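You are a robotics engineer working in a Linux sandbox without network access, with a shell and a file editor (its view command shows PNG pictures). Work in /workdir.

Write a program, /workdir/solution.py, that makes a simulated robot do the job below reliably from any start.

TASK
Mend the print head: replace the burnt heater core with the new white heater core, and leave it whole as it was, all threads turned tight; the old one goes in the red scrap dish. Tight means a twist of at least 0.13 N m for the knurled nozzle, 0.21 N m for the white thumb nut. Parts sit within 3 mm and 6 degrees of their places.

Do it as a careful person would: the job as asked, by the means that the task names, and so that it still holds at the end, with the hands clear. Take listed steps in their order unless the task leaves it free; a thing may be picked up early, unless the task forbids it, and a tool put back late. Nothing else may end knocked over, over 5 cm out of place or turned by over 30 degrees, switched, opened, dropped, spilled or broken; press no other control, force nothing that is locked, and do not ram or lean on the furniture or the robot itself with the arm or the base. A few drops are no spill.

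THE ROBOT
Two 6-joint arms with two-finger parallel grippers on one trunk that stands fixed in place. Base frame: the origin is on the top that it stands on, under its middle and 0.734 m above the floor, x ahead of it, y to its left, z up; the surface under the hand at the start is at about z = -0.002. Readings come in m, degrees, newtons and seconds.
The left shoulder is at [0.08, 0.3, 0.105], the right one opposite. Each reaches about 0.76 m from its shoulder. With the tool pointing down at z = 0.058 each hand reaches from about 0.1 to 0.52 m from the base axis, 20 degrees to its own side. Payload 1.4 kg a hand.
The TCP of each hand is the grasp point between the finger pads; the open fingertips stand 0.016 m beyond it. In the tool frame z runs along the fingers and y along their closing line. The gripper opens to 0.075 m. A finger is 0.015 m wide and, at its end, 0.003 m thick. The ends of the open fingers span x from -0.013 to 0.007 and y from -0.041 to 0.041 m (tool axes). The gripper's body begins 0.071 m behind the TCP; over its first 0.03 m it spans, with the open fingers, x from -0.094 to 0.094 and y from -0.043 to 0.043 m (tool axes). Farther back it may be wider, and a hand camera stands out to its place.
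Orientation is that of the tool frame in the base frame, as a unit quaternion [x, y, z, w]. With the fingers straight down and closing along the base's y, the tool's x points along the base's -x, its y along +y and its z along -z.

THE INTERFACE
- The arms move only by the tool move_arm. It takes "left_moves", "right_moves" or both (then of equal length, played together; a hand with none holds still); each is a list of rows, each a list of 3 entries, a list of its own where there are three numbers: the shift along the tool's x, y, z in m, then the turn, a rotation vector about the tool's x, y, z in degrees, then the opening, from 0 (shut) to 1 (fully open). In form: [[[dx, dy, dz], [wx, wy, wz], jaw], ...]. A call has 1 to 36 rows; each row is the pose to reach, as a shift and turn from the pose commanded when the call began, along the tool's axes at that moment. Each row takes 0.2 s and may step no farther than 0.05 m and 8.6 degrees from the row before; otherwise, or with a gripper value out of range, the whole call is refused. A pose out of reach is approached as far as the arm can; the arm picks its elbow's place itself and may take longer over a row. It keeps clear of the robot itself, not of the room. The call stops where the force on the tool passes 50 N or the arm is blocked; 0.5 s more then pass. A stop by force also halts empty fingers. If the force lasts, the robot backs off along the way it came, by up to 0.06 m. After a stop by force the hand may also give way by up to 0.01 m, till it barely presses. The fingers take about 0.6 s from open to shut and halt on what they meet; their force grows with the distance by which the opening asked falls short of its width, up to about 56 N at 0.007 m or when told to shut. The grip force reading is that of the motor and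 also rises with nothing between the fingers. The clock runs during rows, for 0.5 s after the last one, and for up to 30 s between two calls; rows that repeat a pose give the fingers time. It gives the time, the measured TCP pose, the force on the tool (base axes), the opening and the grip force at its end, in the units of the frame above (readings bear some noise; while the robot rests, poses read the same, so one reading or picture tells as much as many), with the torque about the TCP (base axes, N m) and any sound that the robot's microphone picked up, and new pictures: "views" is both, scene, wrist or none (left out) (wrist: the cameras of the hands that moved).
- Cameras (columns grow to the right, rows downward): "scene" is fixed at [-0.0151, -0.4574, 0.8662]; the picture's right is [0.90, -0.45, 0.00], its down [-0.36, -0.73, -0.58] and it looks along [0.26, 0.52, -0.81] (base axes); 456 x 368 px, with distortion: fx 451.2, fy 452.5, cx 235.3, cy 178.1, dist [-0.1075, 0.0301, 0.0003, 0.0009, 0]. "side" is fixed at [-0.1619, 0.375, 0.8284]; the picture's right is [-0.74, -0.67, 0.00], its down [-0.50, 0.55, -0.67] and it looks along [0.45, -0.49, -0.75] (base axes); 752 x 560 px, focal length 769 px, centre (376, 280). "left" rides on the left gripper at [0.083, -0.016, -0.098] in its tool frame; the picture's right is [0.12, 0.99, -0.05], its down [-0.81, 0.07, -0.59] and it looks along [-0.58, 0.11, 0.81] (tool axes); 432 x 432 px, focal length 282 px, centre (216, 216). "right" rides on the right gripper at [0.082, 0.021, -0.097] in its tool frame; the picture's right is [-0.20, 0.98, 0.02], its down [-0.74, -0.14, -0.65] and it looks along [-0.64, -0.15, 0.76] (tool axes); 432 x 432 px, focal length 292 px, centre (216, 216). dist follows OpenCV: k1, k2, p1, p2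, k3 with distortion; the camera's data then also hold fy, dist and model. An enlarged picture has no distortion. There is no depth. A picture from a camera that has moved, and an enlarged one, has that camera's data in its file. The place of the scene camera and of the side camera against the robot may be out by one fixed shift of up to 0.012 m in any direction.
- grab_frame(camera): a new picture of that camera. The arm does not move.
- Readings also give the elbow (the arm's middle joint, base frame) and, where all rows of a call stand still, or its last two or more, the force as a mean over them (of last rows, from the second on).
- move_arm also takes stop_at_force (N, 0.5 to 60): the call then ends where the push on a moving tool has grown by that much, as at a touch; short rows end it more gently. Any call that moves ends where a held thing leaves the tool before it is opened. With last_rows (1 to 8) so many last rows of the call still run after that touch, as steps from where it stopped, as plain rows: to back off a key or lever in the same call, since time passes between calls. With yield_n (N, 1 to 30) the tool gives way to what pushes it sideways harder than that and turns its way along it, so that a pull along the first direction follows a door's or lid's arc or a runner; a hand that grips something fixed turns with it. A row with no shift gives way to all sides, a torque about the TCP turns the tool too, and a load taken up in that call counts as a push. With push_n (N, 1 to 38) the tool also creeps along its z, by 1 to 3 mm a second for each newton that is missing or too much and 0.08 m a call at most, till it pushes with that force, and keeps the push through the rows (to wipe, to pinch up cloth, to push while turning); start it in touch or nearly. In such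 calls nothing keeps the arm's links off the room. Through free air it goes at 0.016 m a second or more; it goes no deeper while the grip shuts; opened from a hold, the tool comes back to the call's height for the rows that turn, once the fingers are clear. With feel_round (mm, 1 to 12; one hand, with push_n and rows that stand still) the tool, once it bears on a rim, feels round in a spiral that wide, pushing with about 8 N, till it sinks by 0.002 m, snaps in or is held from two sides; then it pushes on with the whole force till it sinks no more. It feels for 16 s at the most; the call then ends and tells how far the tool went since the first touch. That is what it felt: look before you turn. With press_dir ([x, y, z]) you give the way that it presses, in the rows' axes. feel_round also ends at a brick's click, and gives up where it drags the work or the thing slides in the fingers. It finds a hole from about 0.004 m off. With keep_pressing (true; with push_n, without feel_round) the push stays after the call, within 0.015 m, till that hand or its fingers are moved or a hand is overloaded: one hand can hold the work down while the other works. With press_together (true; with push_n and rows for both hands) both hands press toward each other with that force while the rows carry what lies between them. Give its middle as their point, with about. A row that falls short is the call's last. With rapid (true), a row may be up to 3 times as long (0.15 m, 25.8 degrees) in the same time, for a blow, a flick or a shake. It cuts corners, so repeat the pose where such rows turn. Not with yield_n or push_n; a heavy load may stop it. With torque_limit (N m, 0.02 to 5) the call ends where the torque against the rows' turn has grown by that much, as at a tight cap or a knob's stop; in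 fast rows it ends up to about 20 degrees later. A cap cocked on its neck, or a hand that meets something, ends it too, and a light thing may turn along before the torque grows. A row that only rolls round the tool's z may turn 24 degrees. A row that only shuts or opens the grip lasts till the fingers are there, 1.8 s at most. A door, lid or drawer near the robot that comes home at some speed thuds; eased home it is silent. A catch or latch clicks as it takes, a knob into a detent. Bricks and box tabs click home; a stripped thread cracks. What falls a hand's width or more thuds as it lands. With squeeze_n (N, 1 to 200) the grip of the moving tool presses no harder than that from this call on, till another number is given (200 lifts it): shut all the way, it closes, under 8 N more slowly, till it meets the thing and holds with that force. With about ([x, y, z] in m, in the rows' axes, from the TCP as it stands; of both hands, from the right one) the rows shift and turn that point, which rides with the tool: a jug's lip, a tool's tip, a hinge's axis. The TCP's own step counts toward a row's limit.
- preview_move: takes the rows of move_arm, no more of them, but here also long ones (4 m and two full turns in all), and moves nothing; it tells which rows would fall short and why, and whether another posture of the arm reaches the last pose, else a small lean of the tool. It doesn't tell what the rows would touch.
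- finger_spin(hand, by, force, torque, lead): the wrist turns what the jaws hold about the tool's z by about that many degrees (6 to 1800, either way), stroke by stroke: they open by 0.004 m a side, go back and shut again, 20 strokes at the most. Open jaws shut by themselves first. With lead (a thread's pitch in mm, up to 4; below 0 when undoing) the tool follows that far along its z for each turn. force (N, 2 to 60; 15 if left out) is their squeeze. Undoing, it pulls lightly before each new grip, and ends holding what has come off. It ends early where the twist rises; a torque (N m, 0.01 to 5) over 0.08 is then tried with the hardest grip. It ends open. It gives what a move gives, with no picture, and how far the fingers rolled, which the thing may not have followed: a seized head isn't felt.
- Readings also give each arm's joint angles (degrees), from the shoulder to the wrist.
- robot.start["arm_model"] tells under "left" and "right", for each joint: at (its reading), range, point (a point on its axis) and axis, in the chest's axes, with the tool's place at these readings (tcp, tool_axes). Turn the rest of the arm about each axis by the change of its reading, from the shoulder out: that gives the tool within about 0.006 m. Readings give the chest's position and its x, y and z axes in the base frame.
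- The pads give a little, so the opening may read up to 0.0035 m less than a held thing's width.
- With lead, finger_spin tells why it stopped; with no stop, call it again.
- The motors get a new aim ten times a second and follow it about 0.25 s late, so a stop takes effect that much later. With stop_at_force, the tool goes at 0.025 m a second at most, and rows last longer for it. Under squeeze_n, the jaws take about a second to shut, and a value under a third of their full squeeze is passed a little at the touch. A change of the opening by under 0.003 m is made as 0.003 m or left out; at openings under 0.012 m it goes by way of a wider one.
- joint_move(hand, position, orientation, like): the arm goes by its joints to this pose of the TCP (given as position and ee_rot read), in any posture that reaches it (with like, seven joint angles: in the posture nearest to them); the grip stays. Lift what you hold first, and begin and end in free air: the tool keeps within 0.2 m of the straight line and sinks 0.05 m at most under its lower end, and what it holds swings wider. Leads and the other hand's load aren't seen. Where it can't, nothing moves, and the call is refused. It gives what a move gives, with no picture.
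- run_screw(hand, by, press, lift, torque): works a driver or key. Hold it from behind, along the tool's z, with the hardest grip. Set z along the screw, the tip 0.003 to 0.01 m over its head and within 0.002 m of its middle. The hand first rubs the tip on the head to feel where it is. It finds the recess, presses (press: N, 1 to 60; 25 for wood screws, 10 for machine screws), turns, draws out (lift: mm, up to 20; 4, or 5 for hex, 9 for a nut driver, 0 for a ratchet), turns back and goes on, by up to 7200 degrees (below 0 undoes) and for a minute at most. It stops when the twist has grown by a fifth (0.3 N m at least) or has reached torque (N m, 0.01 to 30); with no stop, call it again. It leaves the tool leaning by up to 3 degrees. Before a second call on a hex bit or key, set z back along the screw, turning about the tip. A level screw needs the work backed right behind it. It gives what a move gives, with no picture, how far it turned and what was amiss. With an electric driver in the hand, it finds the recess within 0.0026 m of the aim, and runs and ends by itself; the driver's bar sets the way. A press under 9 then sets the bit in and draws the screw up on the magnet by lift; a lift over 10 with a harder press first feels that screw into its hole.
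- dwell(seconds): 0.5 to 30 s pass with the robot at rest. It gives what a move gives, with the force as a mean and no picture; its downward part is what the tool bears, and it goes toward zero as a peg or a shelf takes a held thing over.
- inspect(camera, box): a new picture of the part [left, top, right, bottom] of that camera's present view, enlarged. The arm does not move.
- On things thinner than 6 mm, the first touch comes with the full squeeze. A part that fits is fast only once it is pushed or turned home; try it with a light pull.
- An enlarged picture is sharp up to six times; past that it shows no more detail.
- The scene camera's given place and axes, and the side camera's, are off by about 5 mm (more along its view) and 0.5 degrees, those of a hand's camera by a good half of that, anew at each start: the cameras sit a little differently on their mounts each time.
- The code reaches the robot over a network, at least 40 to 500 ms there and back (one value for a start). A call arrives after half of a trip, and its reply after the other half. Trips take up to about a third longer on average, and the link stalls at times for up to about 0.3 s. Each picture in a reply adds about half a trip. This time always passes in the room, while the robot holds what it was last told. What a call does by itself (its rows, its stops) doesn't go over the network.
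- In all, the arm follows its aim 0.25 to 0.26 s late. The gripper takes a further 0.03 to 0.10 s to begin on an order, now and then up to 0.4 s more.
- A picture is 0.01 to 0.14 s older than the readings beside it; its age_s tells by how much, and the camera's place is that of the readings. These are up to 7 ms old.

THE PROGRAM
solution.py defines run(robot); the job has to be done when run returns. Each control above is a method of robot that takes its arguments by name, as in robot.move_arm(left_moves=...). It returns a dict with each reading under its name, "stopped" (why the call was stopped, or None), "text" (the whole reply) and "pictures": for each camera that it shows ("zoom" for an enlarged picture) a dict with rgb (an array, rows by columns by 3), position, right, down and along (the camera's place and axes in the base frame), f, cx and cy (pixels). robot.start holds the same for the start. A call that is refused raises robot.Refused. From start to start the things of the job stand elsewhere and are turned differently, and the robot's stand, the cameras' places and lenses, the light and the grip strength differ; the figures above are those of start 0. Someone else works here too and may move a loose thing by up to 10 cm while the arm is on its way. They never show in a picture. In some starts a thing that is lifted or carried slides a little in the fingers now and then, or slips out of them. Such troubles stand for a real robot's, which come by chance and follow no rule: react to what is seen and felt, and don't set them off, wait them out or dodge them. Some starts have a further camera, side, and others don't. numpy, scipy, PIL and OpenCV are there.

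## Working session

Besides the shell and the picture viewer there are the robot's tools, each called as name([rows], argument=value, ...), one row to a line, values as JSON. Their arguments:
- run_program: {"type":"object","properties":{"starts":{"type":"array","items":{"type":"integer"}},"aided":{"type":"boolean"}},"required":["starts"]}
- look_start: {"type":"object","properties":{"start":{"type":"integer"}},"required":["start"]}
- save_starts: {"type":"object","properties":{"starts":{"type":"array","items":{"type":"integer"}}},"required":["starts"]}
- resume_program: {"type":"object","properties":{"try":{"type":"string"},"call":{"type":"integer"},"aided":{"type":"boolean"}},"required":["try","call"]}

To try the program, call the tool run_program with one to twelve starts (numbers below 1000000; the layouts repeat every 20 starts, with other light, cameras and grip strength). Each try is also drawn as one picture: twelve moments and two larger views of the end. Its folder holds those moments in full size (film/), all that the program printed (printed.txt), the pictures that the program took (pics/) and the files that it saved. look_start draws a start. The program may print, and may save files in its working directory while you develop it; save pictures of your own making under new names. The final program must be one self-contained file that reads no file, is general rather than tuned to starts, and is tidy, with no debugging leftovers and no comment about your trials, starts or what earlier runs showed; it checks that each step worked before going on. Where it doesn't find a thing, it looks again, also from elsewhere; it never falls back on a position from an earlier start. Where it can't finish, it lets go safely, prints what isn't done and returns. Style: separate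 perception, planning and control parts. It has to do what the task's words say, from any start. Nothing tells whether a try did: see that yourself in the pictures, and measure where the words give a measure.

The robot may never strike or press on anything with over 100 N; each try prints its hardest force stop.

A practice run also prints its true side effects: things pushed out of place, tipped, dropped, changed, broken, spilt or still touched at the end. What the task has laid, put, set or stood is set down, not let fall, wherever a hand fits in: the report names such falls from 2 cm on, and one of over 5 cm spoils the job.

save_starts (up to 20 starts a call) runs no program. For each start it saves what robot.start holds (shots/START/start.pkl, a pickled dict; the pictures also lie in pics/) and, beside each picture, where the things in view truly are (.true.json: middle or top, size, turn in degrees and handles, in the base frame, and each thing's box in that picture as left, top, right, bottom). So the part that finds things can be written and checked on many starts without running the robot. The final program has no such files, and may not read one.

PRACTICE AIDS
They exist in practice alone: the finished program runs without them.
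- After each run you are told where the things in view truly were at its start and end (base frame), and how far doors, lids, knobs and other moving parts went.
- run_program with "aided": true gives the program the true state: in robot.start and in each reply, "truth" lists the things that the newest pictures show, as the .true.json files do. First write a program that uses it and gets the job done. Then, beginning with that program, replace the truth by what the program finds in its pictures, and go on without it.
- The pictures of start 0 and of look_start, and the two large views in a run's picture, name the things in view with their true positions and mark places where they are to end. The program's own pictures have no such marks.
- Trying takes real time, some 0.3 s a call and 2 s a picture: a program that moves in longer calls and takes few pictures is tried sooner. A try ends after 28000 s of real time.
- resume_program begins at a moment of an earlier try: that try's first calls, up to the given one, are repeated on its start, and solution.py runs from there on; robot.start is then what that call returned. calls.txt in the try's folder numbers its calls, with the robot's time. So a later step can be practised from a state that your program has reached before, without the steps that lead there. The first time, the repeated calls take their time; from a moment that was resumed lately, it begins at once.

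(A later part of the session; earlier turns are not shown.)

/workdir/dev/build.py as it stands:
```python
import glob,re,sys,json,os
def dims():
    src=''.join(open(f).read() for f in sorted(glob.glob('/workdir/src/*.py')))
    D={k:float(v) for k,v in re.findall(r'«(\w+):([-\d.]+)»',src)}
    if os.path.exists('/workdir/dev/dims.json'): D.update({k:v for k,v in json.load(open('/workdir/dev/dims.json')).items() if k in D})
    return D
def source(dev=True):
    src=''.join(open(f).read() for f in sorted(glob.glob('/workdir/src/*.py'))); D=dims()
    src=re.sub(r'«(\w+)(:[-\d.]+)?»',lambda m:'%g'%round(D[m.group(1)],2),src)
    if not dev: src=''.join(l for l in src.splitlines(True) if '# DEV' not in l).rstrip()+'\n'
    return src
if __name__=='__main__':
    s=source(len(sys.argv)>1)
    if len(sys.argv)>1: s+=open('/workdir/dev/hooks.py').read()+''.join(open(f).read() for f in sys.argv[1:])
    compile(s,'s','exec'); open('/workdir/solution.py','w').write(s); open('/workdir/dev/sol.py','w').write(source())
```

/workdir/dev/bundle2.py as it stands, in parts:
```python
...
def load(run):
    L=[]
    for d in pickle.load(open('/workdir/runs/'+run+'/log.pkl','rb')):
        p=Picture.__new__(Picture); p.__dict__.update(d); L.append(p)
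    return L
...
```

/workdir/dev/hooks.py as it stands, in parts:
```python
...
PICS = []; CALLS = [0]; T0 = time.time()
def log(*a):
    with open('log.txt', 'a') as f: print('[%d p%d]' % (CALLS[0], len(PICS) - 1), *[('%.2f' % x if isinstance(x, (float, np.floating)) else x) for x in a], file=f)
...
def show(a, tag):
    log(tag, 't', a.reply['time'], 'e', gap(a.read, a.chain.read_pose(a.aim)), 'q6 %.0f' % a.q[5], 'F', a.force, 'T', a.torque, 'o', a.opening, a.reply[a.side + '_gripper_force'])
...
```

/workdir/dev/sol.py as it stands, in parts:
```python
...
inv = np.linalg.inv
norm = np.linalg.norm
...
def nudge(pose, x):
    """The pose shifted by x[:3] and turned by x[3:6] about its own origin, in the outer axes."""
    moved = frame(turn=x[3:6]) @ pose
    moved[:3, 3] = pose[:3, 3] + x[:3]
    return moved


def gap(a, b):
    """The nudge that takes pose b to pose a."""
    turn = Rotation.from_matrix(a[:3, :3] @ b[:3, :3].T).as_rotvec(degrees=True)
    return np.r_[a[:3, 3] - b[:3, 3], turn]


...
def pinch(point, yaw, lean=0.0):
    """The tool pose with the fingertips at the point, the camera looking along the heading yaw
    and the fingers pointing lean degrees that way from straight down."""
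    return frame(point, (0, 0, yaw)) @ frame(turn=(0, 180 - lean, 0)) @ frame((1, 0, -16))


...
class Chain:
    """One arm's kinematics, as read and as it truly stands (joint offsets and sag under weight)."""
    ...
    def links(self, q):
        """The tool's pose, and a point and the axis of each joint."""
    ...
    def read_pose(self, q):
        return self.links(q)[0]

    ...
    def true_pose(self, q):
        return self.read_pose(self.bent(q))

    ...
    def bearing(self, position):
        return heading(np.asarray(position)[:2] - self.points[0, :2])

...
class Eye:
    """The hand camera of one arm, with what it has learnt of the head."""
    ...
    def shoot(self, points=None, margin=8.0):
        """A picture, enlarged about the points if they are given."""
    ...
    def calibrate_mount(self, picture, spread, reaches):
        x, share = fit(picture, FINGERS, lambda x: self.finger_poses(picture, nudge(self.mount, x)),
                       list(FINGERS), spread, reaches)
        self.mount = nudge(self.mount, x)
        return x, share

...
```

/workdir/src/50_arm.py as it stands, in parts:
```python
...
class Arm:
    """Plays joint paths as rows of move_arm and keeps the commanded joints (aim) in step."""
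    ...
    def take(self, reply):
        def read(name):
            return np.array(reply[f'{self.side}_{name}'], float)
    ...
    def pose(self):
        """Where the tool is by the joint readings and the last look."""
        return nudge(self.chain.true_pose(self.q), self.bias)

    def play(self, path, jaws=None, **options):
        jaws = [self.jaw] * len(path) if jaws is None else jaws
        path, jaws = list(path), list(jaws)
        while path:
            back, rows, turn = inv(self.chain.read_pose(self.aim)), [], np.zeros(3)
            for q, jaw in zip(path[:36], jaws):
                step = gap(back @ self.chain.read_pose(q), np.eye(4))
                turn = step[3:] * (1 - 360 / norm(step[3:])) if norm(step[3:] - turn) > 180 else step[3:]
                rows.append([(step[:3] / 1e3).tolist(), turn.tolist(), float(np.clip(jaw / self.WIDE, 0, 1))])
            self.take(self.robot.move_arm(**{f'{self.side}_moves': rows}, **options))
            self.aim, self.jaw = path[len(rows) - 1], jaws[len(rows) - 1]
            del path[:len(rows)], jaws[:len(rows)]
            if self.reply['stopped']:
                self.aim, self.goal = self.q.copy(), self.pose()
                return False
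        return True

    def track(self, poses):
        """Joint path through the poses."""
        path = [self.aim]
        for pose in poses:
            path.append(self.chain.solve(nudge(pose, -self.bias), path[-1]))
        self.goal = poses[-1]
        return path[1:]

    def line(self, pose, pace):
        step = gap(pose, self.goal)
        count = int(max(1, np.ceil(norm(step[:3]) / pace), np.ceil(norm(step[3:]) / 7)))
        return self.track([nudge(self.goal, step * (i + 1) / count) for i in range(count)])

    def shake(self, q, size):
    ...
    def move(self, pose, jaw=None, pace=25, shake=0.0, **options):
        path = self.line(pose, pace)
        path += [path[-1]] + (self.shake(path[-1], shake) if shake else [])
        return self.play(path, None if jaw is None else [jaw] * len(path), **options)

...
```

```bash
cd /workdir && cat dev/show.py dev/mont.py dev/maps.py dev/lg.sh dev/setdims.py dev/b1.py dev/bundle2.py; ls shots/0 shots/0/pics; python3 -c "
import json;d=json.load(open('shots/0/pics/000_scene.true.json'));print(json.dumps(d)[:3500])"
```

```text
# show.py RUN sel cols size : pictures with their fitted outlines; sel = regex on name, or list like 3,5-9
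from bundle2 import *
L=load(sys.argv[1]); sel=sys.argv[2]
if re.fullmatch(r'[\d,-]+',sel): idx=[i for s in sel.split(',') for i in range(int(s.split('-')[0]),int(s.split('-')[-1])+1) if i<len(L)]
else: idx=[i for i,p in enumerate(L) if re.search(sel,p.name)]
montage([('%d %s'%(i,L[i].name),draw(L[i],getattr(L[i],'fits',{}).values())) for i in idx],int(sys.argv[3]),size=int(sys.argv[4]))
import sys,pickle,cv2,numpy as np,re
def montage(ims,cols=4,out='pics/a.png',size=None):
    if size: ims=[(n,cv2.resize(i,(size,int(size*i.shape[0]/i.shape[1])),interpolation=cv2.INTER_AREA if size<i.shape[1] else cv2.INTER_CUBIC)) for n,i in ims]
    h=max(i.shape[0] for n,i in ims); w=max(i.shape[1] for n,i in ims); cols=min(cols,len(ims)); rows=-(-len(ims)//cols)
    W=np.zeros((rows*h,cols*w,3),np.uint8)
    for k,(n,i) in enumerate(ims):
        y,x=(k//cols)*h,(k%cols)*w; W[y:y+i.shape[0],x:x+i.shape[1]]=i if i.ndim==3 else i[...,None]
        cv2.putText(W,str(n),(x+3,y+14),0,0.45,(255,255,0),1,cv2.LINE_AA)
    cv2.imwrite(out,W[...,::-1])
def gam(i,g=0.7): return (255*(i/255.)**g).astype(np.uint8)
if __name__=='__main__':
    L=[e for e in pickle.load(open(sys.argv[1]+'/log.pkl','rb')) if e['kind']=='pic']
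    pat=sys.argv[2] if len(sys.argv)>2 else '.'
    montage([('%d %s'%(k,e['name']),gam(e['rgb'])) for k,e in enumerate(L) if re.search(pat,e['name'])],cols=int(sys.argv[3]) if len(sys.argv)>3 else 4,size=int(sys.argv[4]) if len(sys.argv)>4 else None)
import json,glob,numpy as np,cv2,sys
from mont import montage
ims=[]
for n in map(int,sys.argv[1:]):
    T={}
    for f in glob.glob('/workdir/shots/%d/pics/*.true.json'%n):
        for t in json.load(open(f))['things']:
            if 'centre' in t: T[t['name'],tuple(t['centre'])]=t
    im=np.full((200,320,3),235,np.uint8); px=lambda p:(int(160-p[1]*200),int(170-p[0]*200))
    for (nm,_),t in sorted(T.items(),key=lambda k:-k[1]['size'][0]):
        a=np.radians(t['yaw']); R=np.array([[np.cos(a),np.sin(a)],[-np.sin(a),np.cos(a)]]); P=np.array([[1,1],[1,-1],[-1,-1],[-1,1]])*t['size'][:2]/2@R+t['centre'][:2]
        c=(255,0,0) if 'dish' in nm else (0,0,255) if nm in('silicone cover','black fan duct') else (255,0,255) if 'core' in nm else (90,90,90) if t['size'][2]>.1 else (0,170,0)
        cv2.fillPoly(im,[np.array([px(p) for p in P])],c)
    for s in (.3,-.3): cv2.circle(im,px((.08,s)),3,(0,0,0),-1); cv2.circle(im,px((.08,s)),60,(180,180,180),1)
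    cv2.circle(im,px((0,0)),8,(0,0,0),1); im[-1]=0; im[:,-1]=0; cv2.putText(im,str(n),(5,190),0,.6,(0,0,0),2); ims.append(('',im))
montage(ims,5)
#!/bin/bash
cat /workdir/runs/$1/log.txt | grep -a -v -E "${2:-zzzz}" | sed -e 's/, \[0.0[0-9]*, 0.0[0-9]*, 0.0[0-9]*\])//' -e 's/ t [0-9.]* e/ e/' -e 's/   */ /g' | cut -c1-${3:-150}
import re,sys
s=open('/workdir/src/21_shapes.py').read()
for kv in sys.argv[1:]:
    k,v=kv.split('='); s,n=re.subn(r'«%s:[-\d.]+»'%k,'«%s:%s»'%(k,v),s); assert n==1,k
open('/workdir/src/21_shapes.py','w').write(s)
from bundle2 import *
A=load('011_start0'); B=load('013_start0'); C=load('007_start0')
blocks=[];G={};SIG={}
def headblock(pics,parts,key):
    p0=pics[0]; s=p0.state; H=s['head']@np.diag([s['width'],s['width'],s['height'],1]); G[key]=np.zeros(6); SIG[key]=np.array([3]*3+[1.]*3)
    c=frame(apply(H,(15,0,80))); 
    for p in pics:
        def poses(G,p=p):
            h=inv(p0.pose)@nudge(c,G[key])@inv(c)@H
            return {'head':h,**{'seated '+n:h for n in parts},**{sd:inv(s['mount'])@frame((0,sd*p.opening/2,0)) for sd in (-1,1)}}
        blocks.append(dict(pic=p,poses=poses,names=[key],use=['head']+['seated '+n for n in parts]))
headblock(A[6:8],['duct','cover'],'a6')
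for i in (15,17,19): headblock(A[i:i+2],['cover'],'a%d'%i)
for i in (27,29,31): headblock(A[i:i+2],['nozzle','old core'],'a%d'%i)
for i in (8,10,12): headblock(B[i:i+2],['old core'],'b%d'%i)
for i in (21,23,25): headblock(B[i:i+2],[],'b%d'%i)
D=build.dims()
bundle(blocks,G,SIG,D,{k:2 for k in 'hr hd hz ur uz vr vz vx wr wz wy cr cz cf cfz ch zr zz zc zt kr kz kb seat_cover seat_nozzle'.split()},(14,10,8,6,4,3,3))
json.dump(D,open('/tmp/dims.json','w'))
montage([('',draw(blocks[i]['pic'],[blocks[i]['O']])) for i in (1,5,11,13,17,23)],3,size=520)
for n,p,uv in [('burnt',B[11],(350,200)),('burnt top',B[11],(300,270)),('brass',B[7],(220,165)),('cone',B[7],(200,220)),('stud',B[24],(120,130)),('blue',A[26],(210,370)),('white',A[5],(160,230))]: print(n,p.rgb[uv[1]-3:uv[1]+4,uv[0]-3:uv[0]+4].mean((0,1)).round())
import sys,re,glob,json,pickle,numpy as np,cv2
sys.path.insert(0,'/workdir/dev')
import build,sol
from sol import *
from mont import montage,gam
SRC=compile(re.sub(r'«(\w+)(:[-\d.]+)?»',lambda m:"D['%s']"%m.group(1),open('/workdir/src/21_shapes.py').read()),'s','exec')
def models(D):
    g=dict(vars(sol),D=D); exec(SRC,g)
    B={'head':g['HEAD'],**g['FINGERS'],**g['SHAPES']}
    for n in g['SHAPES']: B['seated '+n]=[Solid(s.colour,s.points+g['SEATS'][n],s.weight) for s in g['SHAPES'][n]]
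    return B
def load(run):
    L=[]
    for d in pickle.load(open('/workdir/runs/'+run+'/log.pkl','rb')):
        p=Picture.__new__(Picture); p.__dict__.update(d); L.append(p)
    return L
def bundle(blocks,G,SIG,D,DSIG,reaches):
    """blocks: dict(pic,poses(G)->dict,names,use)"""
    D0=dict(D); dn=list(DSIG); off={}; n=len(dn)
    for k in SIG: off[k]=n; n+=len(G[k])
    for reach in reaches:
        B=models(D); V={k:np.vstack([S.points for S in B[k]]) for k in B}; dV={k:[] for k in B}
        for nme in dn:
            B2=models({**D,nme:D[nme]+.01})
            for k in B: dV[k].append((np.vstack([S.points for S in B2[k]])-V[k])/.01)
        lin=[]
        for b in blocks:
            P=b['poses'](G); pic=b['pic']; items=[(S,P[k],k) for k in P for S in B[k]]; st=np.cumsum([0]+[len(i[0].points) for i in items]); dv=np.concatenate([np.array(dV[k]).reshape(len(dn),len(V[k]),3) for k in P],1)
            O=outline(pic,items,b['use']); O['seen'],g=find_edges(pic.rgb.astype(np.float32),O,reach); o=subset(O,g); O['good']=g
            grp=[(k,np.flatnonzero(o['body']==k)) for k in b['use']]
            def res(P,X):
                Y=np.empty_like(X)
                for k,i in grp: Y[...,i,:]=apply(P[k],X[...,i,:])
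                return ((pic.project(Y)-o['seen'])*o['normal']).sum(-1)
            r=res(P,o['point']); t=o['t']
            dX=dv[:,st[o['solid']]+o['i']]*(1-t)+dv[:,st[o['solid']]+o['j']]*t
            J=list((res(P,o['point']+.01*dX)-r)/.01); idx=list(range(len(dn)))
            for k in b['names']:
                for i,e in enumerate(np.eye(len(G[k]))): J.append((res(b['poses']({**G,k:G[k]+1e-3*e}),o['point'])-r)/1e-3); idx.append(off[k]+i)
            lin.append((r,np.array(J).T,np.array(idx),o['weight']*b.get('w',1))); b['O']=O
        x=np.r_[[D[k]-D0[k] for k in dn],np.concatenate([G[k] for k in SIG])]; sg=np.r_[[DSIG[k] for k in dn],np.concatenate([SIG[k] for k in SIG])]; dx=np.zeros(n)
        for it in range(5):
            H=np.diag(1/sg**2); gr=x/sg**2; c=reach/3
            for r,J,idx,w in lin:
                W=0.3*w/(1+((r+J@dx[idx])/c)**2)**1.5; H[np.ix_(idx,idx)]+=J.T@(J*W[:,None]); gr[idx]+=J.T@(W*r)
            dx=-np.linalg.solve(H,gr)
        for i,k in enumerate(dn): D[k]+=dx[i]
        for k in SIG: G[k]=G[k]+dx[off[k]:off[k]+len(G[k])]
        for b,(r,J,idx,w) in zip(blocks,lin): b['O']['r']=np.full(len(b['O']['pixel']),99.); b['O']['r'][b['O']['good']]=r+J@dx[idx]
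    allr=np.concatenate([b['O']['r'] for b in blocks]); sd=np.sqrt(np.diag(np.linalg.inv(H)))
    print('inl',(abs(allr)<1).mean().round(3),'med',np.median(abs(allr)).round(3)); print(', '.join('%s=%.2f'%(k,D[k])+('' if sd[i]<.15 else '(?)') for i,k in enumerate(dn)))
def draw(pic,fits,k=2):
    im=cv2.resize(gam(pic.rgb),None,fx=k,fy=k,interpolation=cv2.INTER_CUBIC)
    for O in fits:
        for u,r in zip(O['pixel'],O['r']): cv2.circle(im,tuple(int(v) for v in (u+.5)*k),2,(0,255,0) if abs(r)<1.2+pic.f/1200 else (255,255,0) if r<50 else (255,0,0),-1)
    return im
shots/0:
pics
start.pkl

shots/0/pics:
000_left.json
000_left.png
000_left.true.json
000_right.json
000_right.png
000_right.true.json
000_scene.json
000_scene.png
000_scene.true.json
000_side.json
000_side.png
000_side.true.json
{"time_s": 0.0, "things": [{"name": "white heater core", "centre": [0.224, 0.083, 0.004], "size": [0.02, 0.02, 0.012], "yaw": 162.0, "tilt": 0, "foot_top_z": [-0.002, 0.01], "box": [216, 185, 225, 195]}, {"name": "black fan duct", "centre": [0.293, -0.03, 0.085], "size": [0.073, 0.048, 0.01], "yaw": -84.0, "tilt": 1, "foot_top_z": [0.079, 0.09], "box": [258, 181, 292, 210]}, {"name": "knurled nozzle", "centre": [0.291, -0.017, 0.095], "size": [0.016, 0.016, 0.016], "yaw": -168.0, "tilt": 0, "foot_top_z": [0.088, 0.103]}, {"name": "silicone cover", "centre": [0.291, -0.017, 0.088], "size": [0.033, 0.033, 0.025], "yaw": -84.0, "tilt": 0, "foot_top_z": [0.075, 0.1], "box": [262, 182, 276, 196]}, {"name": "white thumb nut", "centre": [0.295, -0.058, 0.097], "size": [0.022, 0.022, 0.013], "yaw": 180.0, "tilt": 0, "foot_top_z": [0.09, 0.103], "box": [275, 196, 287, 208]}, {"name": "red scrap dish", "top": [0.216, -0.106, 0.002], "size": [0.08, 0.08], "yaw": 23.0}, {"name": "fan bracket", "centre":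 [0.341, 0.295, 0.007], "size": [0.154, 0.047, 0.018], "yaw": -15.0, "tilt": 0, "foot_top_z": [-0.002, 0.016], "box": [196, 104, 254, 122]}, {"name": "yellow thumb nut", "centre": [0.251, 0.264, 0.004], "size": [0.022, 0.022, 0.013], "yaw": -116.0, "tilt": 0, "foot_top_z": [-0.002, 0.011], "box": [194, 128, 204, 136]}, {"name": "silica bead jar", "centre": [0.55, -0.385, 0.059], "size": [0.067, 0.067, 0.122], "yaw": -154.0, "tilt": 0, "foot_top_z": [-0.002, 0.12], "box": [450, 270, 475, 318]}, {"name": "yellow thumb nut", "centre": [0.25, 0.361, 0.004], "size": [0.022, 0.022, 0.013], "yaw": -100.0, "tilt": 0, "foot_top_z": [-0.002, 0.011], "box": [180, 104, 188, 112]}, {"name": "control board leaflet", "centre": [0.554, 0.507, 0.141], "size": [0.448, 0.216, 0.286], "yaw": -84.0, "tilt": 0, "foot_top_z": [-0.002, 0.284], "box": [190, -20, 341, 102]}, {"name": "blue heat sink", "centre": [0.203, 0.44, 0.011], "size": [0.014, 0.014, 0.012], "yaw": -63.0, "tilt": 0, "foot_top_z": [0.005, 0.017], "box": [152, 90, 160, 98]}, {"name": "red scrap dish", "centre": [0.216, -0.106, 0.01], "size": [0.087, 0.087, 0.024], "yaw": 23.0, "tilt": 0, "foot_top_z": [-0.002, 0.022], "box": [228, 230, 285, 285]}, {"name": "distilled water bottle", "centre": [0.688, -0.376, 0.098], "size": [0.069, 0.069, 0.201], "yaw": -90.0, "tilt": 0, "foot_top_z": [-0.002, 0.198]}, {"name": "print head leaflet", "centre": [0.513, 0.003, 0.141], "size": [0.448, 0.216, 0.286], "yaw": -87.0, "tilt": 0, "foot_top_z": [-0.002, 0.284], "box": [257, 11, 475, 257]}, {"name": "heat sink strip", "centre": [0.166, 0.507, 0.001], "size": [0.203, 0.041, 0.007], "yaw": -63.0, "tilt": 0, "foot_top_z": [-0.002, 0.005], "box": [105, 67, 169, 106]}]}
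```

View /workdir/start0/pics/000_scene.png

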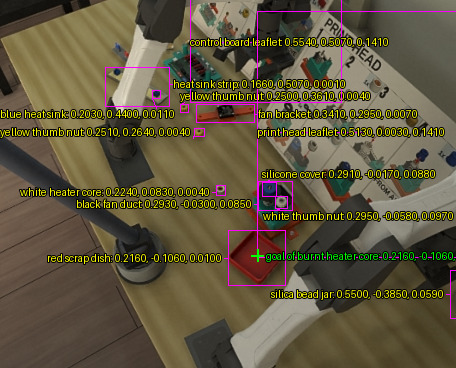

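```bash
cd /workdir && python3 - <<'E'
import pickle,sys,numpy as np
sys.path.insert(0,'dev')
from sol import *
np.set_printoptions(precision=0,suppress=True,linewidth=200)
for n in list(range(20))+[33]:
    S=pickle.load(open('shots/%d/start.pkl'%n,'rb')); print(n,np.array(S['left_position'])*1e3,np.array(S['right_position'])*1e3,np.array(S['right_joint angles']),Chain(S,'right').points[0],Chain(S,'left').points[0], list(S['pictures']), np.array(S['pictures']['scene']['position'])*1e3)
c=Chain(S,'right')
for q in ([0,-25,75,85,90,0],[0,-25,75,84,90,114],[0,-25,75,84,90,-114]): print(c.read_pose(np.array(q,float))[:3,3], c.links(np.array(q,float))[1][1:])
E
cd dev && python3 maps.py 0 1 2 3 4 5 6 7 8 9 10 11 12 13 14 15 16 17 18 19 && cp pics/a.png ../pics/a.png 2>/dev/null; cd ..; python3 dev/maps.py 0 1 2 3 4 5 6 7 8 9 10 11 12 13 14 15 16 17 18 19
```

```text
0 [398. 297. 106.] [ 398. -296.  118.] [ 0. 26.  0. 74. 82. 90.  0.] [  60. -300.   64.] [ 60. 300.  64.] ['scene', 'right', 'left', 'side'] [ -15. -457.  866.]
1 [397. 297. 112.] [ 398. -297.  119.] [ 0. 26.  0. 74. 82. 90.  0.] [  60. -300.   64.] [ 60. 300.  64.] ['scene', 'right', 'left', 'side'] [-162.  497.  786.]
2 [399. 296. 118.] [ 397. -297.  121.] [ 0. 26.  0. 73. 82. 90.  1.] [  60. -300.   64.] [ 60. 300.  64.] ['scene', 'right', 'left', 'side'] [-251. -651.  626.]
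3 [397. 297. 108.] [ 398. -297.  120.] [ 0. 26.  0. 73. 82. 90.  0.] [  60. -300.   64.] [ 60. 300.  64.] ['scene', 'right', 'left', 'side'] [-359.  242.  657.]
4 [397. 297. 113.] [ 398. -297.  120.] [ 0. 26.  0. 74. 82. 90.  0.] [  60. -300.   64.] [ 60. 300.  64.] ['scene', 'right', 'left', 'side'] [975. 264. 820.]
5 [399. 297. 115.] [ 387. -221.  121.] [12. 26.  0. 74. 82. 90. 12.] [  60. -300.   64.] [ 60. 300.  64.] ['scene', 'right', 'left', 'side'] [-112.  564.  728.]
6 [399. 299. 124.] [ 307. -297.  125.] [  0.   5.   0. 100.  76.  90.   0.] [  60. -300.   64.] [ 60. 300.  64.] ['scene', 'right', 'left', 'side'] [-192.  429.  802.]
7 [398. 296. 122.] [ 306. -298.  126.] [  0.   5.   0. 100.  77.  90.   0.] [  60. -300.   64.] [ 60. 300.  64.] ['scene', 'right', 'left', 'side'] [-380.  422.  622.]
8 [399. 297. 110.] [ 398. -296.  119.] [ 0. 26.  0. 74. 82. 90.  0.] [  60. -300.   64.] [ 60. 300.  64.] ['scene', 'right', 'left', 'side'] [-286. -428.  779.]
9 [306. 297. 125.] [ 306. -297.  126.] [  0.   5.   0. 100.  77.  90.   1.] [  60. -300.   64.] [ 60. 300.  64.] ['scene', 'right', 'left', 'side'] [814. 399. 871.]
10 [397. 297. 128.] [ 300. -242.  294.] [ 10. -10.   0.  74.  87.  88.  11.] [  60. -300.   64.] [ 60. 300.  64.] ['scene', 'right', 'left', 'side'] [ 499. 1002.  760.]
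11 [398. 297. 102.] [ 388. -220.  120.] [12. 26.  0. 74. 82. 90. 12.] [  60. -300.   64.] [ 60. 300.  64.] ['scene', 'right', 'left', 'side'] [-278.  420.  807.]
12 [394. 297. 115.] [ 394. -298.  122.] [ 0. 26.  0. 73. 83. 90.  0.] [  60. -300.   64.] [ 60. 300.  64.] ['scene', 'right', 'left', 'side'] [-192.  489.  868.]
13 [398. 296. 115.] [ 396. -297.  122.] [ 0. 26.  0. 73. 83. 90.  0.] [  60. -300.   64.] [ 60. 300.  64.] ['scene', 'right', 'left', 'side'] [922. 350. 768.]
14 [397. 296. 113.] [ 388. -221.  120.] [12. 26.  0. 74. 82. 90. 12.] [  60. -300.   64.] [ 60. 300.  64.] ['scene', 'right', 'left', 'side'] [-564. -575.  860.]
15 [397. 297. 119.] [ 306. -298.  126.] [ 0.  5.  0. 99. 77. 90.  0.] [  60. -300.   64.] [ 60. 300.  64.] ['scene', 'right', 'left', 'side'] [-658. -575.  830.]
16 [398. 297. 117.] [ 397. -297.  122.] [ 0. 26.  0. 73. 82. 90.  0.] [  60. -300.   64.] [ 60. 300.  64.] ['scene', 'right', 'left', 'side'] [1076.  -50.  646.]
17 [396. 297. 112.] [ 398. -296.  118.] [ 0. 26.  0. 74. 82. 90.  0.] [  60. -300.   64.] [ 60. 300.  64.] ['scene', 'right', 'left', 'side'] [-314.  287.  778.]
18 [394. 297. 114.] [ 388. -221.  120.] [12. 26.  0. 74. 82. 90. 12.] [  60. -300.   64.] [ 60. 300.  64.] ['scene', 'right', 'left', 'side'] [-144.  576.  737.]
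19 [398. 296. 111.] [ 397. -297.  120.] [ 0. 26.  0. 74. 82. 90.  0.] [  60. -300.   64.] [ 60. 300.  64.] ['scene', 'right', 'left', 'side'] [-214. -340.  645.]
33 [397. 297. 115.] [ 396. -296.  122.] [ 0. 26.  0. 73. 83. 90.  0.] [  60. -300.   64.] [ 60. 300.  64.] ['scene', 'right', 'left', 'side'] [-129. -444.  821.]
[ 256. -300.  347.] [[  80. -300.  105.]
 [ -32. -300.  344.]
 [ 118. -300.  548.]
 [ 198. -300.  523.]
 [ 195. -300.  470.]]
[ 303. -260.  393.] [[  80. -300.  105.]
 [ -32. -300.  344.]
 [ 118. -300.  548.]
 [ 198. -300.  525.]
 [ 196. -300.  472.]]
[ 303. -340.  393.] [[  80. -300.  105.]
 [ -32. -300.  344.]
 [ 118. -300.  548.]
 [ 198. -300.  525.]
 [ 196. -300.  472.]]
```

View /workdir/pics/a.png

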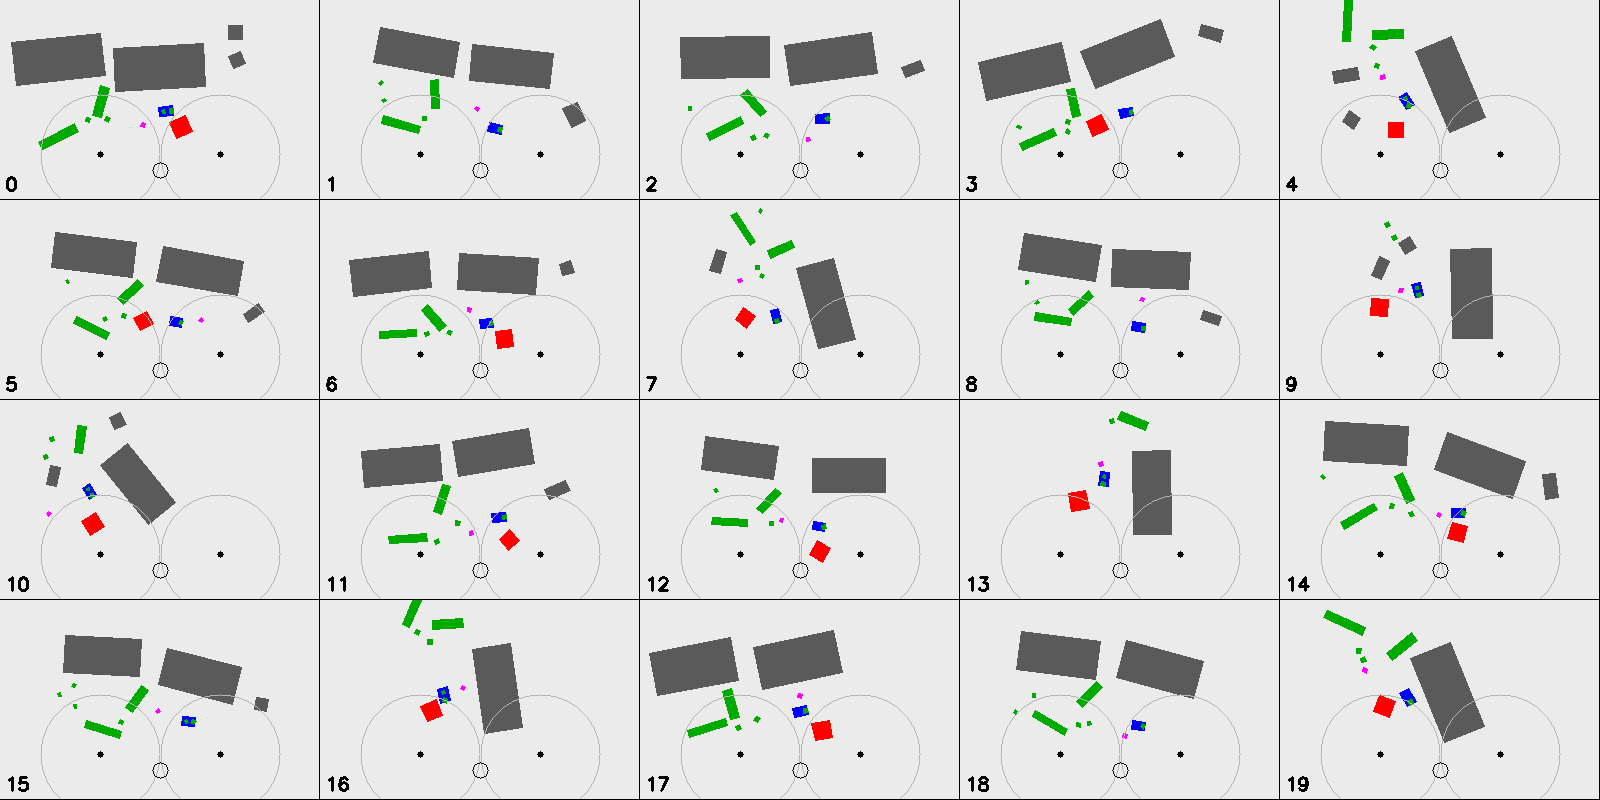

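```bash
cd /workdir && python3 - <<'E'
s=open('src/50_arm.py').read()
old=s[s.index("    def play("):s.index("    def track(")]
new='''    def play(self, path, jaws=None, **options):
        """Runs the joint path; False if the robot cut it short."""
        path, jaws = list(path), [self.jaw] * len(path) if jaws is None else list(jaws)
        while path:
            back, steps = inv(self.chain.read_pose(self.aim)), [np.zeros(6)]
            for q in path[:36]:
                step = gap(back @ self.chain.read_pose(q), np.eye(4))
                if norm(step[3:] - steps[-1][3:]) > 180:
                    step[3:] *= 1 - 360 / norm(step[3:])
                steps.append(step)
            rows = [[(step[:3] / 1e3).tolist(), step[3:].tolist(), float(np.clip(jaw / self.WIDE, 0, 1))]
                    for step, jaw in zip(steps[1:], jaws)]
            strides = norm(np.diff(steps, axis=0).reshape(-1, 2, 3), axis=2)
            rapid = {'rapid': True} if (strides > [48, 8.3]).any() else {}
            self.take(self.robot.move_arm(**{f'{self.side}_moves': rows}, **rapid, **options))
            self.aim, self.jaw = path[len(rows) - 1], jaws[len(rows) - 1]
            del path[:len(rows)], jaws[:len(rows)]
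            if self.reply['stopped'] or 'out of reach' in self.reply['text']:
                self.aim, self.goal = self.q.copy(), self.pose()
                return False
        return True

    def swing(self, q, jaw=None):
        """Goes straight, joint by joint, to the readings q."""
        count = int(max(abs(q - self.aim) / [7, 5, 5, 5, 7, 16])) + 1
        path = list(np.linspace(self.aim, q, count + 1)[1:]) + [q]
        self.goal = nudge(self.chain.true_pose(q), self.bias)
        return self.play(path, None if jaw is None else [jaw] * len(path))

'''
open('src/50_arm.py','w').write(s.replace(old,new))
E
cat > dev/exp4.py <<'E'
def main(robot):
    eyes=[Eye(Arm(robot,s)) for s in ('right','left')]
    for e in eyes:
        a=e.arm; P=a.goal[:3,3]; b=a.chain.bearing(P)
        a.move(pinch((P[0],P[1],380),b,45),pace=30); show(a,'risen')
        log('mount',*e.calibrate_mount(e.shoot(),[2.5]*3+[.2]*3,(16,10,6,3,3))); PICS[-1].name='m'+a.side
    for e in eyes:
        a=e.arm; sg=1 if a.side=='right' else -1
        for roll in (114,-114):
            a.swing(np.array([0,-25,75,84,90,a.aim[5]]),0)
            for b in (0,35,70):
                a.swing(np.array([sg*b,-25,75,84,90,roll*sg],float)); show(a,'look'); e.shoot().name='%s %d %d'%(a.side,b,roll)
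        a.swing(np.array([0,-25,75,84,90,a.aim[5]]))
E
python3 dev/build.py dev/exp4.py
```

```text
(no output)
```

run_program(starts=[1,4,10,12], aided=true)

```text
start 1: the program ran to its end; ended at 65 s after 34 calls; force stops 0; side effects: none; picture: runs/020_start1/film.png
truly, at the start (base frame, m): white heater core middle [0.306, 0.015, -0.001], turned -44.0 degrees; black fan duct middle [0.208, -0.076, 0.076], turned -101.0 degrees; silicone cover middle [0.21, -0.064, 0.079], turned -101.0 degrees; white thumb nut middle [0.202, -0.101, 0.087], turned -101.0 degrees; red scrap dish top [0.174, -0.195, -0.003], turned -103.0 degrees; fan bracket middle [0.379, 0.226, 0.002], turned 2.0 degrees; yellow thumb nut middle [0.257, 0.278, 0.0], turned -90.0 degrees; print head leaflet middle [0.516, -0.156, 0.119], turned -96.0 degrees; control board leaflet middle [0.588, 0.316, 0.119], turned -101.0 degrees; silica bead jar middle [0.415, -0.485, 0.049], turned -65.0 degrees; blue heat sink middle [0.222, 0.372, 0.006], turned -106.0 degrees; blue heat sink middle [0.208, 0.327, 0.006], turned -106.0 degrees; stepper driver middle [0.347, 0.479, -0.002], turned -134.0 degrees; heat sink strip middle [0.227, 0.395, -0.003], turned -106.0 degrees; blue heat sink middle [0.235, 0.417, 0.006], turned -106.0 degrees; stepper driver middle [0.435, 0.495, -0.002], turned -143.0 degrees
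truly, at the end (base frame, m): white heater core middle [0.306, 0.015, -0.001], turned -44.0 degrees; black fan duct middle [0.208, -0.076, 0.076], turned -101.0 degrees; silicone cover middle [0.21, -0.064, 0.079], turned -101.0 degrees; white thumb nut middle [0.202, -0.101, 0.087], turned -101.0 degrees; red scrap dish top [0.174, -0.195, -0.003], turned -103.0 degrees; red honeycomb divider middle [0.248, -0.477, 0.15], turned -128.0 degrees; silica bead jar middle [0.415, -0.485, 0.049], turned -65.0 degrees; yellow thumb nut middle [0.257, 0.278, 0.0], turned -90.0 degrees; fan bracket middle [0.379, 0.226, 0.002], turned 2.0 degrees; blue heat sink middle [0.208, 0.327, 0.006], turned -106.0 degrees; yellow thumb nut middle [0.201, 0.204, 0.0], turned -86.0 degrees; blue heat sink middle [0.222, 0.372, 0.006], turned -106.0 degrees; print head leaflet middle [0.516, -0.156, 0.119], turned -96.0 degrees; blue heat sink middle [0.235, 0.417, 0.006], turned -106.0 degrees; heat sink strip middle [0.227, 0.395, -0.003], turned -106.0 degrees; control board leaflet middle [0.588, 0.316, 0.119], turned -101.0 degrees

start 4: the program ran to its end; ended at 51 s after 34 calls; force stops 0; side effects: none; picture: runs/020_start4/film.png
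truly, at the start (base frame, m): white heater core middle [0.465, 0.286, 0.001], turned -174.0 degrees; black fan duct middle [0.345, 0.167, 0.079], turned -149.0 degrees; knurled nozzle middle [0.356, 0.174, 0.09], turned 13.0 degrees; silicone cover middle [0.356, 0.174, 0.082], turned -149.0 degrees; white thumb nut middle [0.321, 0.153, 0.091], turned 163.0 degrees; red scrap dish top [0.201, 0.219, 0.0], turned -179.0 degrees; yellow thumb nut middle [0.519, 0.314, 0.002], turned -104.0 degrees; red scrap dish middle [0.201, 0.219, 0.007], turned -179.0 degrees; yellow thumb nut middle [0.612, 0.335, 0.002], turned -131.0 degrees; alcohol spray bottle middle [0.539, 0.504, 0.111], turned -80.0 degrees; print head leaflet middle [0.427, -0.053, 0.14], turned -157.0 degrees; fan bracket middle [0.677, 0.26, 0.004], turned -88.0 degrees; blue heat sink middle [0.666, 0.464, 0.008], turned 178.0 degrees; blue heat sink middle [0.718, 0.462, 0.008], turned 178.0 degrees; heat sink strip middle [0.744, 0.463, -0.001], turned 178.0 degrees; blue heat sink middle [0.769, 0.46, 0.008], turned 178.0 degrees
truly, at the end (base frame, m): white heater core middle [0.465, 0.286, 0.001], turned -174.0 degrees; black fan duct middle [0.345, 0.167, 0.079], turned -149.0 degrees; knurled nozzle middle [0.356, 0.174, 0.09], turned 13.0 degrees; silicone cover middle [0.356, 0.174, 0.082], turned -149.0 degrees; white thumb nut middle [0.321, 0.153, 0.091], turned 163.0 degrees; red scrap dish top [0.201, 0.219, 0.0], turned -179.0 degrees; red scrap dish middle [0.201, 0.219, 0.007], turned -179.0 degrees; print head leaflet middle [0.427, -0.053, 0.14], turned -157.0 degrees; yellow thumb nut middle [0.519, 0.314, 0.002], turned -104.0 degrees

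start 10: the program ran to its end; ended at 55 s after 34 calls; force stops 1, the hardest at 57 N; side effects: none; picture: runs/020_start10/film.png
truly, at the start (base frame, m): white heater core middle [0.282, 0.557, 0.002], turned 128.0 degrees; black fan duct middle [0.394, 0.352, 0.077], turned -145.0 degrees; knurled nozzle middle [0.403, 0.359, 0.086], turned 6.0 degrees; silicone cover middle [0.403, 0.359, 0.079], turned -145.0 degrees; white thumb nut middle [0.373, 0.338, 0.089], turned 103.0 degrees; red scrap dish top [0.229, 0.334, 0.0], turned -56.0 degrees; print head leaflet middle [0.428, 0.111, 0.116], turned -141.0 degrees; red scrap dish middle [0.229, 0.334, 0.007], turned -56.0 degrees; alcohol spray bottle middle [0.47, 0.533, 0.106], turned 168.0 degrees; fan bracket middle [0.653, 0.398, 0.005], turned -7.0 degrees; yellow thumb nut middle [0.567, 0.572, 0.002], turned -162.0 degrees; silica bead jar middle [0.569, -0.011, 0.053], turned -146.0 degrees; distilled water bottle middle [0.745, 0.212, 0.09], turned 115.0 degrees; yellow thumb nut middle [0.655, 0.541, 0.002], turned -162.0 degrees
truly, at the end (base frame, m): white heater core middle [0.282, 0.557, 0.002], turned 128.0 degrees; black fan duct middle [0.394, 0.352, 0.077], turned -145.0 degrees; silicone cover middle [0.403, 0.359, 0.079], turned -145.0 degrees; white thumb nut middle [0.373, 0.338, 0.089], turned 103.0 degrees; red scrap dish top [0.229, 0.334, 0.0], turned -56.0 degrees; print head leaflet middle [0.428, 0.111, 0.116], turned -141.0 degrees; red scrap dish middle [0.229, 0.334, 0.007], turned -56.0 degrees; alcohol spray bottle middle [0.47, 0.533, 0.106], turned 168.0 degrees

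start 12: the program ran to its end; ended at 52 s after 34 calls; force stops 0; side effects: none; picture: runs/020_start12/film.png
truly, at the start (base frame, m): white heater core middle [0.249, 0.092, 0.0], turned 77.0 degrees; black fan duct middle [0.218, -0.095, 0.072], turned -98.0 degrees; silicone cover middle [0.219, -0.084, 0.075], turned -98.0 degrees; white thumb nut middle [0.215, -0.119, 0.083], turned -164.0 degrees; red scrap dish top [0.092, -0.099, -0.002], turned -121.0 degrees; print head leaflet middle [0.473, -0.244, 0.11], turned -90.0 degrees; control board leaflet middle [0.56, 0.301, 0.11], turned -98.0 degrees; stepper driver middle [0.397, 0.42, -0.001], turned -59.0 degrees; fan bracket middle [0.345, 0.155, 0.002], turned -43.0 degrees; blue heat sink middle [0.239, 0.285, 0.006], turned -92.0 degrees; blue heat sink middle [0.241, 0.329, 0.006], turned -92.0 degrees; heat sink strip middle [0.24, 0.352, -0.003], turned -92.0 degrees; yellow thumb nut middle [0.232, 0.143, 0.0], turned -84.0 degrees; red scrap dish middle [0.092, -0.099, 0.004], turned -121.0 degrees
truly, at the end (base frame, m): white heater core middle [0.249, 0.092, 0.0], turned 77.0 degrees; black fan duct middle [0.218, -0.095, 0.072], turned -98.0 degrees; silicone cover middle [0.219, -0.084, 0.075], turned -98.0 degrees; white thumb nut middle [0.215, -0.119, 0.083], turned -164.0 degrees; red scrap dish top [0.092, -0.099, -0.002], turned -121.0 degrees; print head leaflet middle [0.473, -0.244, 0.11], turned -90.0 degrees; blue heat sink middle [0.239, 0.285, 0.006], turned -92.0 degrees; yellow thumb nut middle [0.247, 0.216, 0.0], turned -89.0 degrees; blue heat sink middle [0.241, 0.329, 0.006], turned -92.0 degrees; fan bracket middle [0.345, 0.155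, 0.002], turned -43.0 degrees; heat sink strip middle [0.24, 0.352, -0.003], turned -92.0 degrees; control board leaflet middle [0.56, 0.301, 0.11], turned -98.0 degrees
```

```bash
cd /workdir && dev/lg.sh 020_start10 zzz 260 | head -30; grep -a -E "REPLY|real" runs/020_start{1,4,12}/log.txt | cut -c1-300; python3 dev/mont.py runs/020_start10 . 5 320
```

```text
[1 p-1] risen e [-0.02 -0.8 -0.86 0.13 0.43 -0.28] q6 0 F [-0.6 0.4 -2.2] T [ 0.03 0.01 -0.06] o 75.10 0.00
[2 p0] mount [ 0.32 -1.02 -0.29 0.08 -0.04 -0.02] 1.00
[3 p0] risen e [ 2.22 0.08 -1.27 0.13 0.1 0.01] q6 -0 F [-0.7 0.8 -0.7] T [0.02 0.01 0.04] o 75.10 0.00
[4 p1] mount [ 1.7 -2.09 1.16 0.09 0.04 -0. ] 0.90
[6 p1] look e [ 0.75 -0.63 -0.74 -0.29 0.08 0.12] q6 114 F [ 0.2 -1.7 -3.1] T [ 0.05 -0.03 0.06] o 0.00 38.00
[8 p2] look e [ 1.79 0.63 -0.54 0.01 0.07 -0.32] q6 114 F [-0.7 -0.4 1.5] T [-0.01 0.01 -0.02] o 0.00 38.50
[10 p3] look e [-0.05 1.97 0.66 -0.05 0.05 -0.26] q6 115 F [0.5 0.5 0.9] T [ 0.02 -0.01 0.02] o 0.00 38.40
[13 p4] look e [-37.9 15.36 -23.49 20.53 3.83 -11.55] q6 -91 F [-16.8 20. -19. ] T [ 0.26 -4.19 -4.15] o 0.00 37.60
[15 p5] look e [-0.13 -0.57 0.21 0.06 0.16 -0.3 ] q6 -114 F [ 0.3 -0.5 0.2] T [0.01 0.06 0.01] o 0.00 38.10
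[17 p6] look e [-0.18 0.18 1.91 0.12 0.13 -0.19] q6 -114 F [ 0. 0.2 -0.4] T [ 0.01 -0.01 0.02] o 0.00 38.00
[19 p7] REPLY move_arm stopped in row 12 (right hand): the force on the tool passed its limit at 57 N (the readings are from after the stop); the commanded pose is now the measured one ['stops so far: 1, the hardest at 57 N', 'stopped in row 12 (right hand): t
[20 p7] REPLY move_arm None ['stops so far: 1, the hardest at 57 N']
[21 p7] REPLY move_arm None ['stops so far: 1, the hardest at 57 N']
[21 p7] look e [ 1.07 -0.13 -1.27 -0.15 0.06 0.18] q6 -114 F [0.3 0.3 1.1] T [-0.03 0.04 0.03] o 0.00 44.00
[23 p8] REPLY move_arm None ['stops so far: 1, the hardest at 57 N']
[23 p8] look e [ 2.34 -0.48 -0.47 0.05 0.12 -0.2 ] q6 -114 F [ 0.3 -0.6 -1.1] T [ 0.01 -0.01 0.05] o 0.00 44.80
[25 p9] REPLY move_arm None ['stops so far: 1, the hardest at 57 N']
[25 p9] look e [ 2.08 0.74 0.53 -0.13 0.2 0.07] q6 -113 F [ 0.2 0.5 -0.6] T [-0.02 0. -0.01] o 0.00 44.80
[27 p10] REPLY move_arm None ['stops so far: 1, the hardest at 57 N']
[28 p10] REPLY move_arm None ['stops so far: 1, the hardest at 57 N']
[28 p10] look e [ 2.32 0.55 -2.02 0.05 0.22 -0.05] q6 114 F [ 0. -1.1 -1.2] T [ 0.03 -0.04 0.03] o 0.00 44.50
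[30 p11] REPLY move_arm None ['stops so far: 1, the hardest at 57 N']
[30 p11] look e [ 1.6 -1.57 0.58 0.22 0.22 0.13] q6 115 F [-0.4 2.3 1.5] T [-0.01 -0.03 -0.01] o 0.00 44.30
[32 p12] REPLY move_arm None ['stops so far: 1, the hardest at 57 N']
[32 p12] look e [-0.86 -0.11 0.78 0.09 0.45 -0.07] q6 114 F [-0.1 -1.3 -1. ] T [0.02 0.04 0.04] o 0.00 44.70
[34 p13] REPLY move_arm None ['stops so far: 1, the hardest at 57 N']
[34 p13] real s 50.90 cpu 0.61
runs/020_start1/log.txt:[34 p13] real s 55.73 cpu 0.66
runs/020_start4/log.txt:[34 p13] real s 47.44 cpu 0.60
runs/020_start12/log.txt:[34 p13] real s 47.86 cpu 0.60
```

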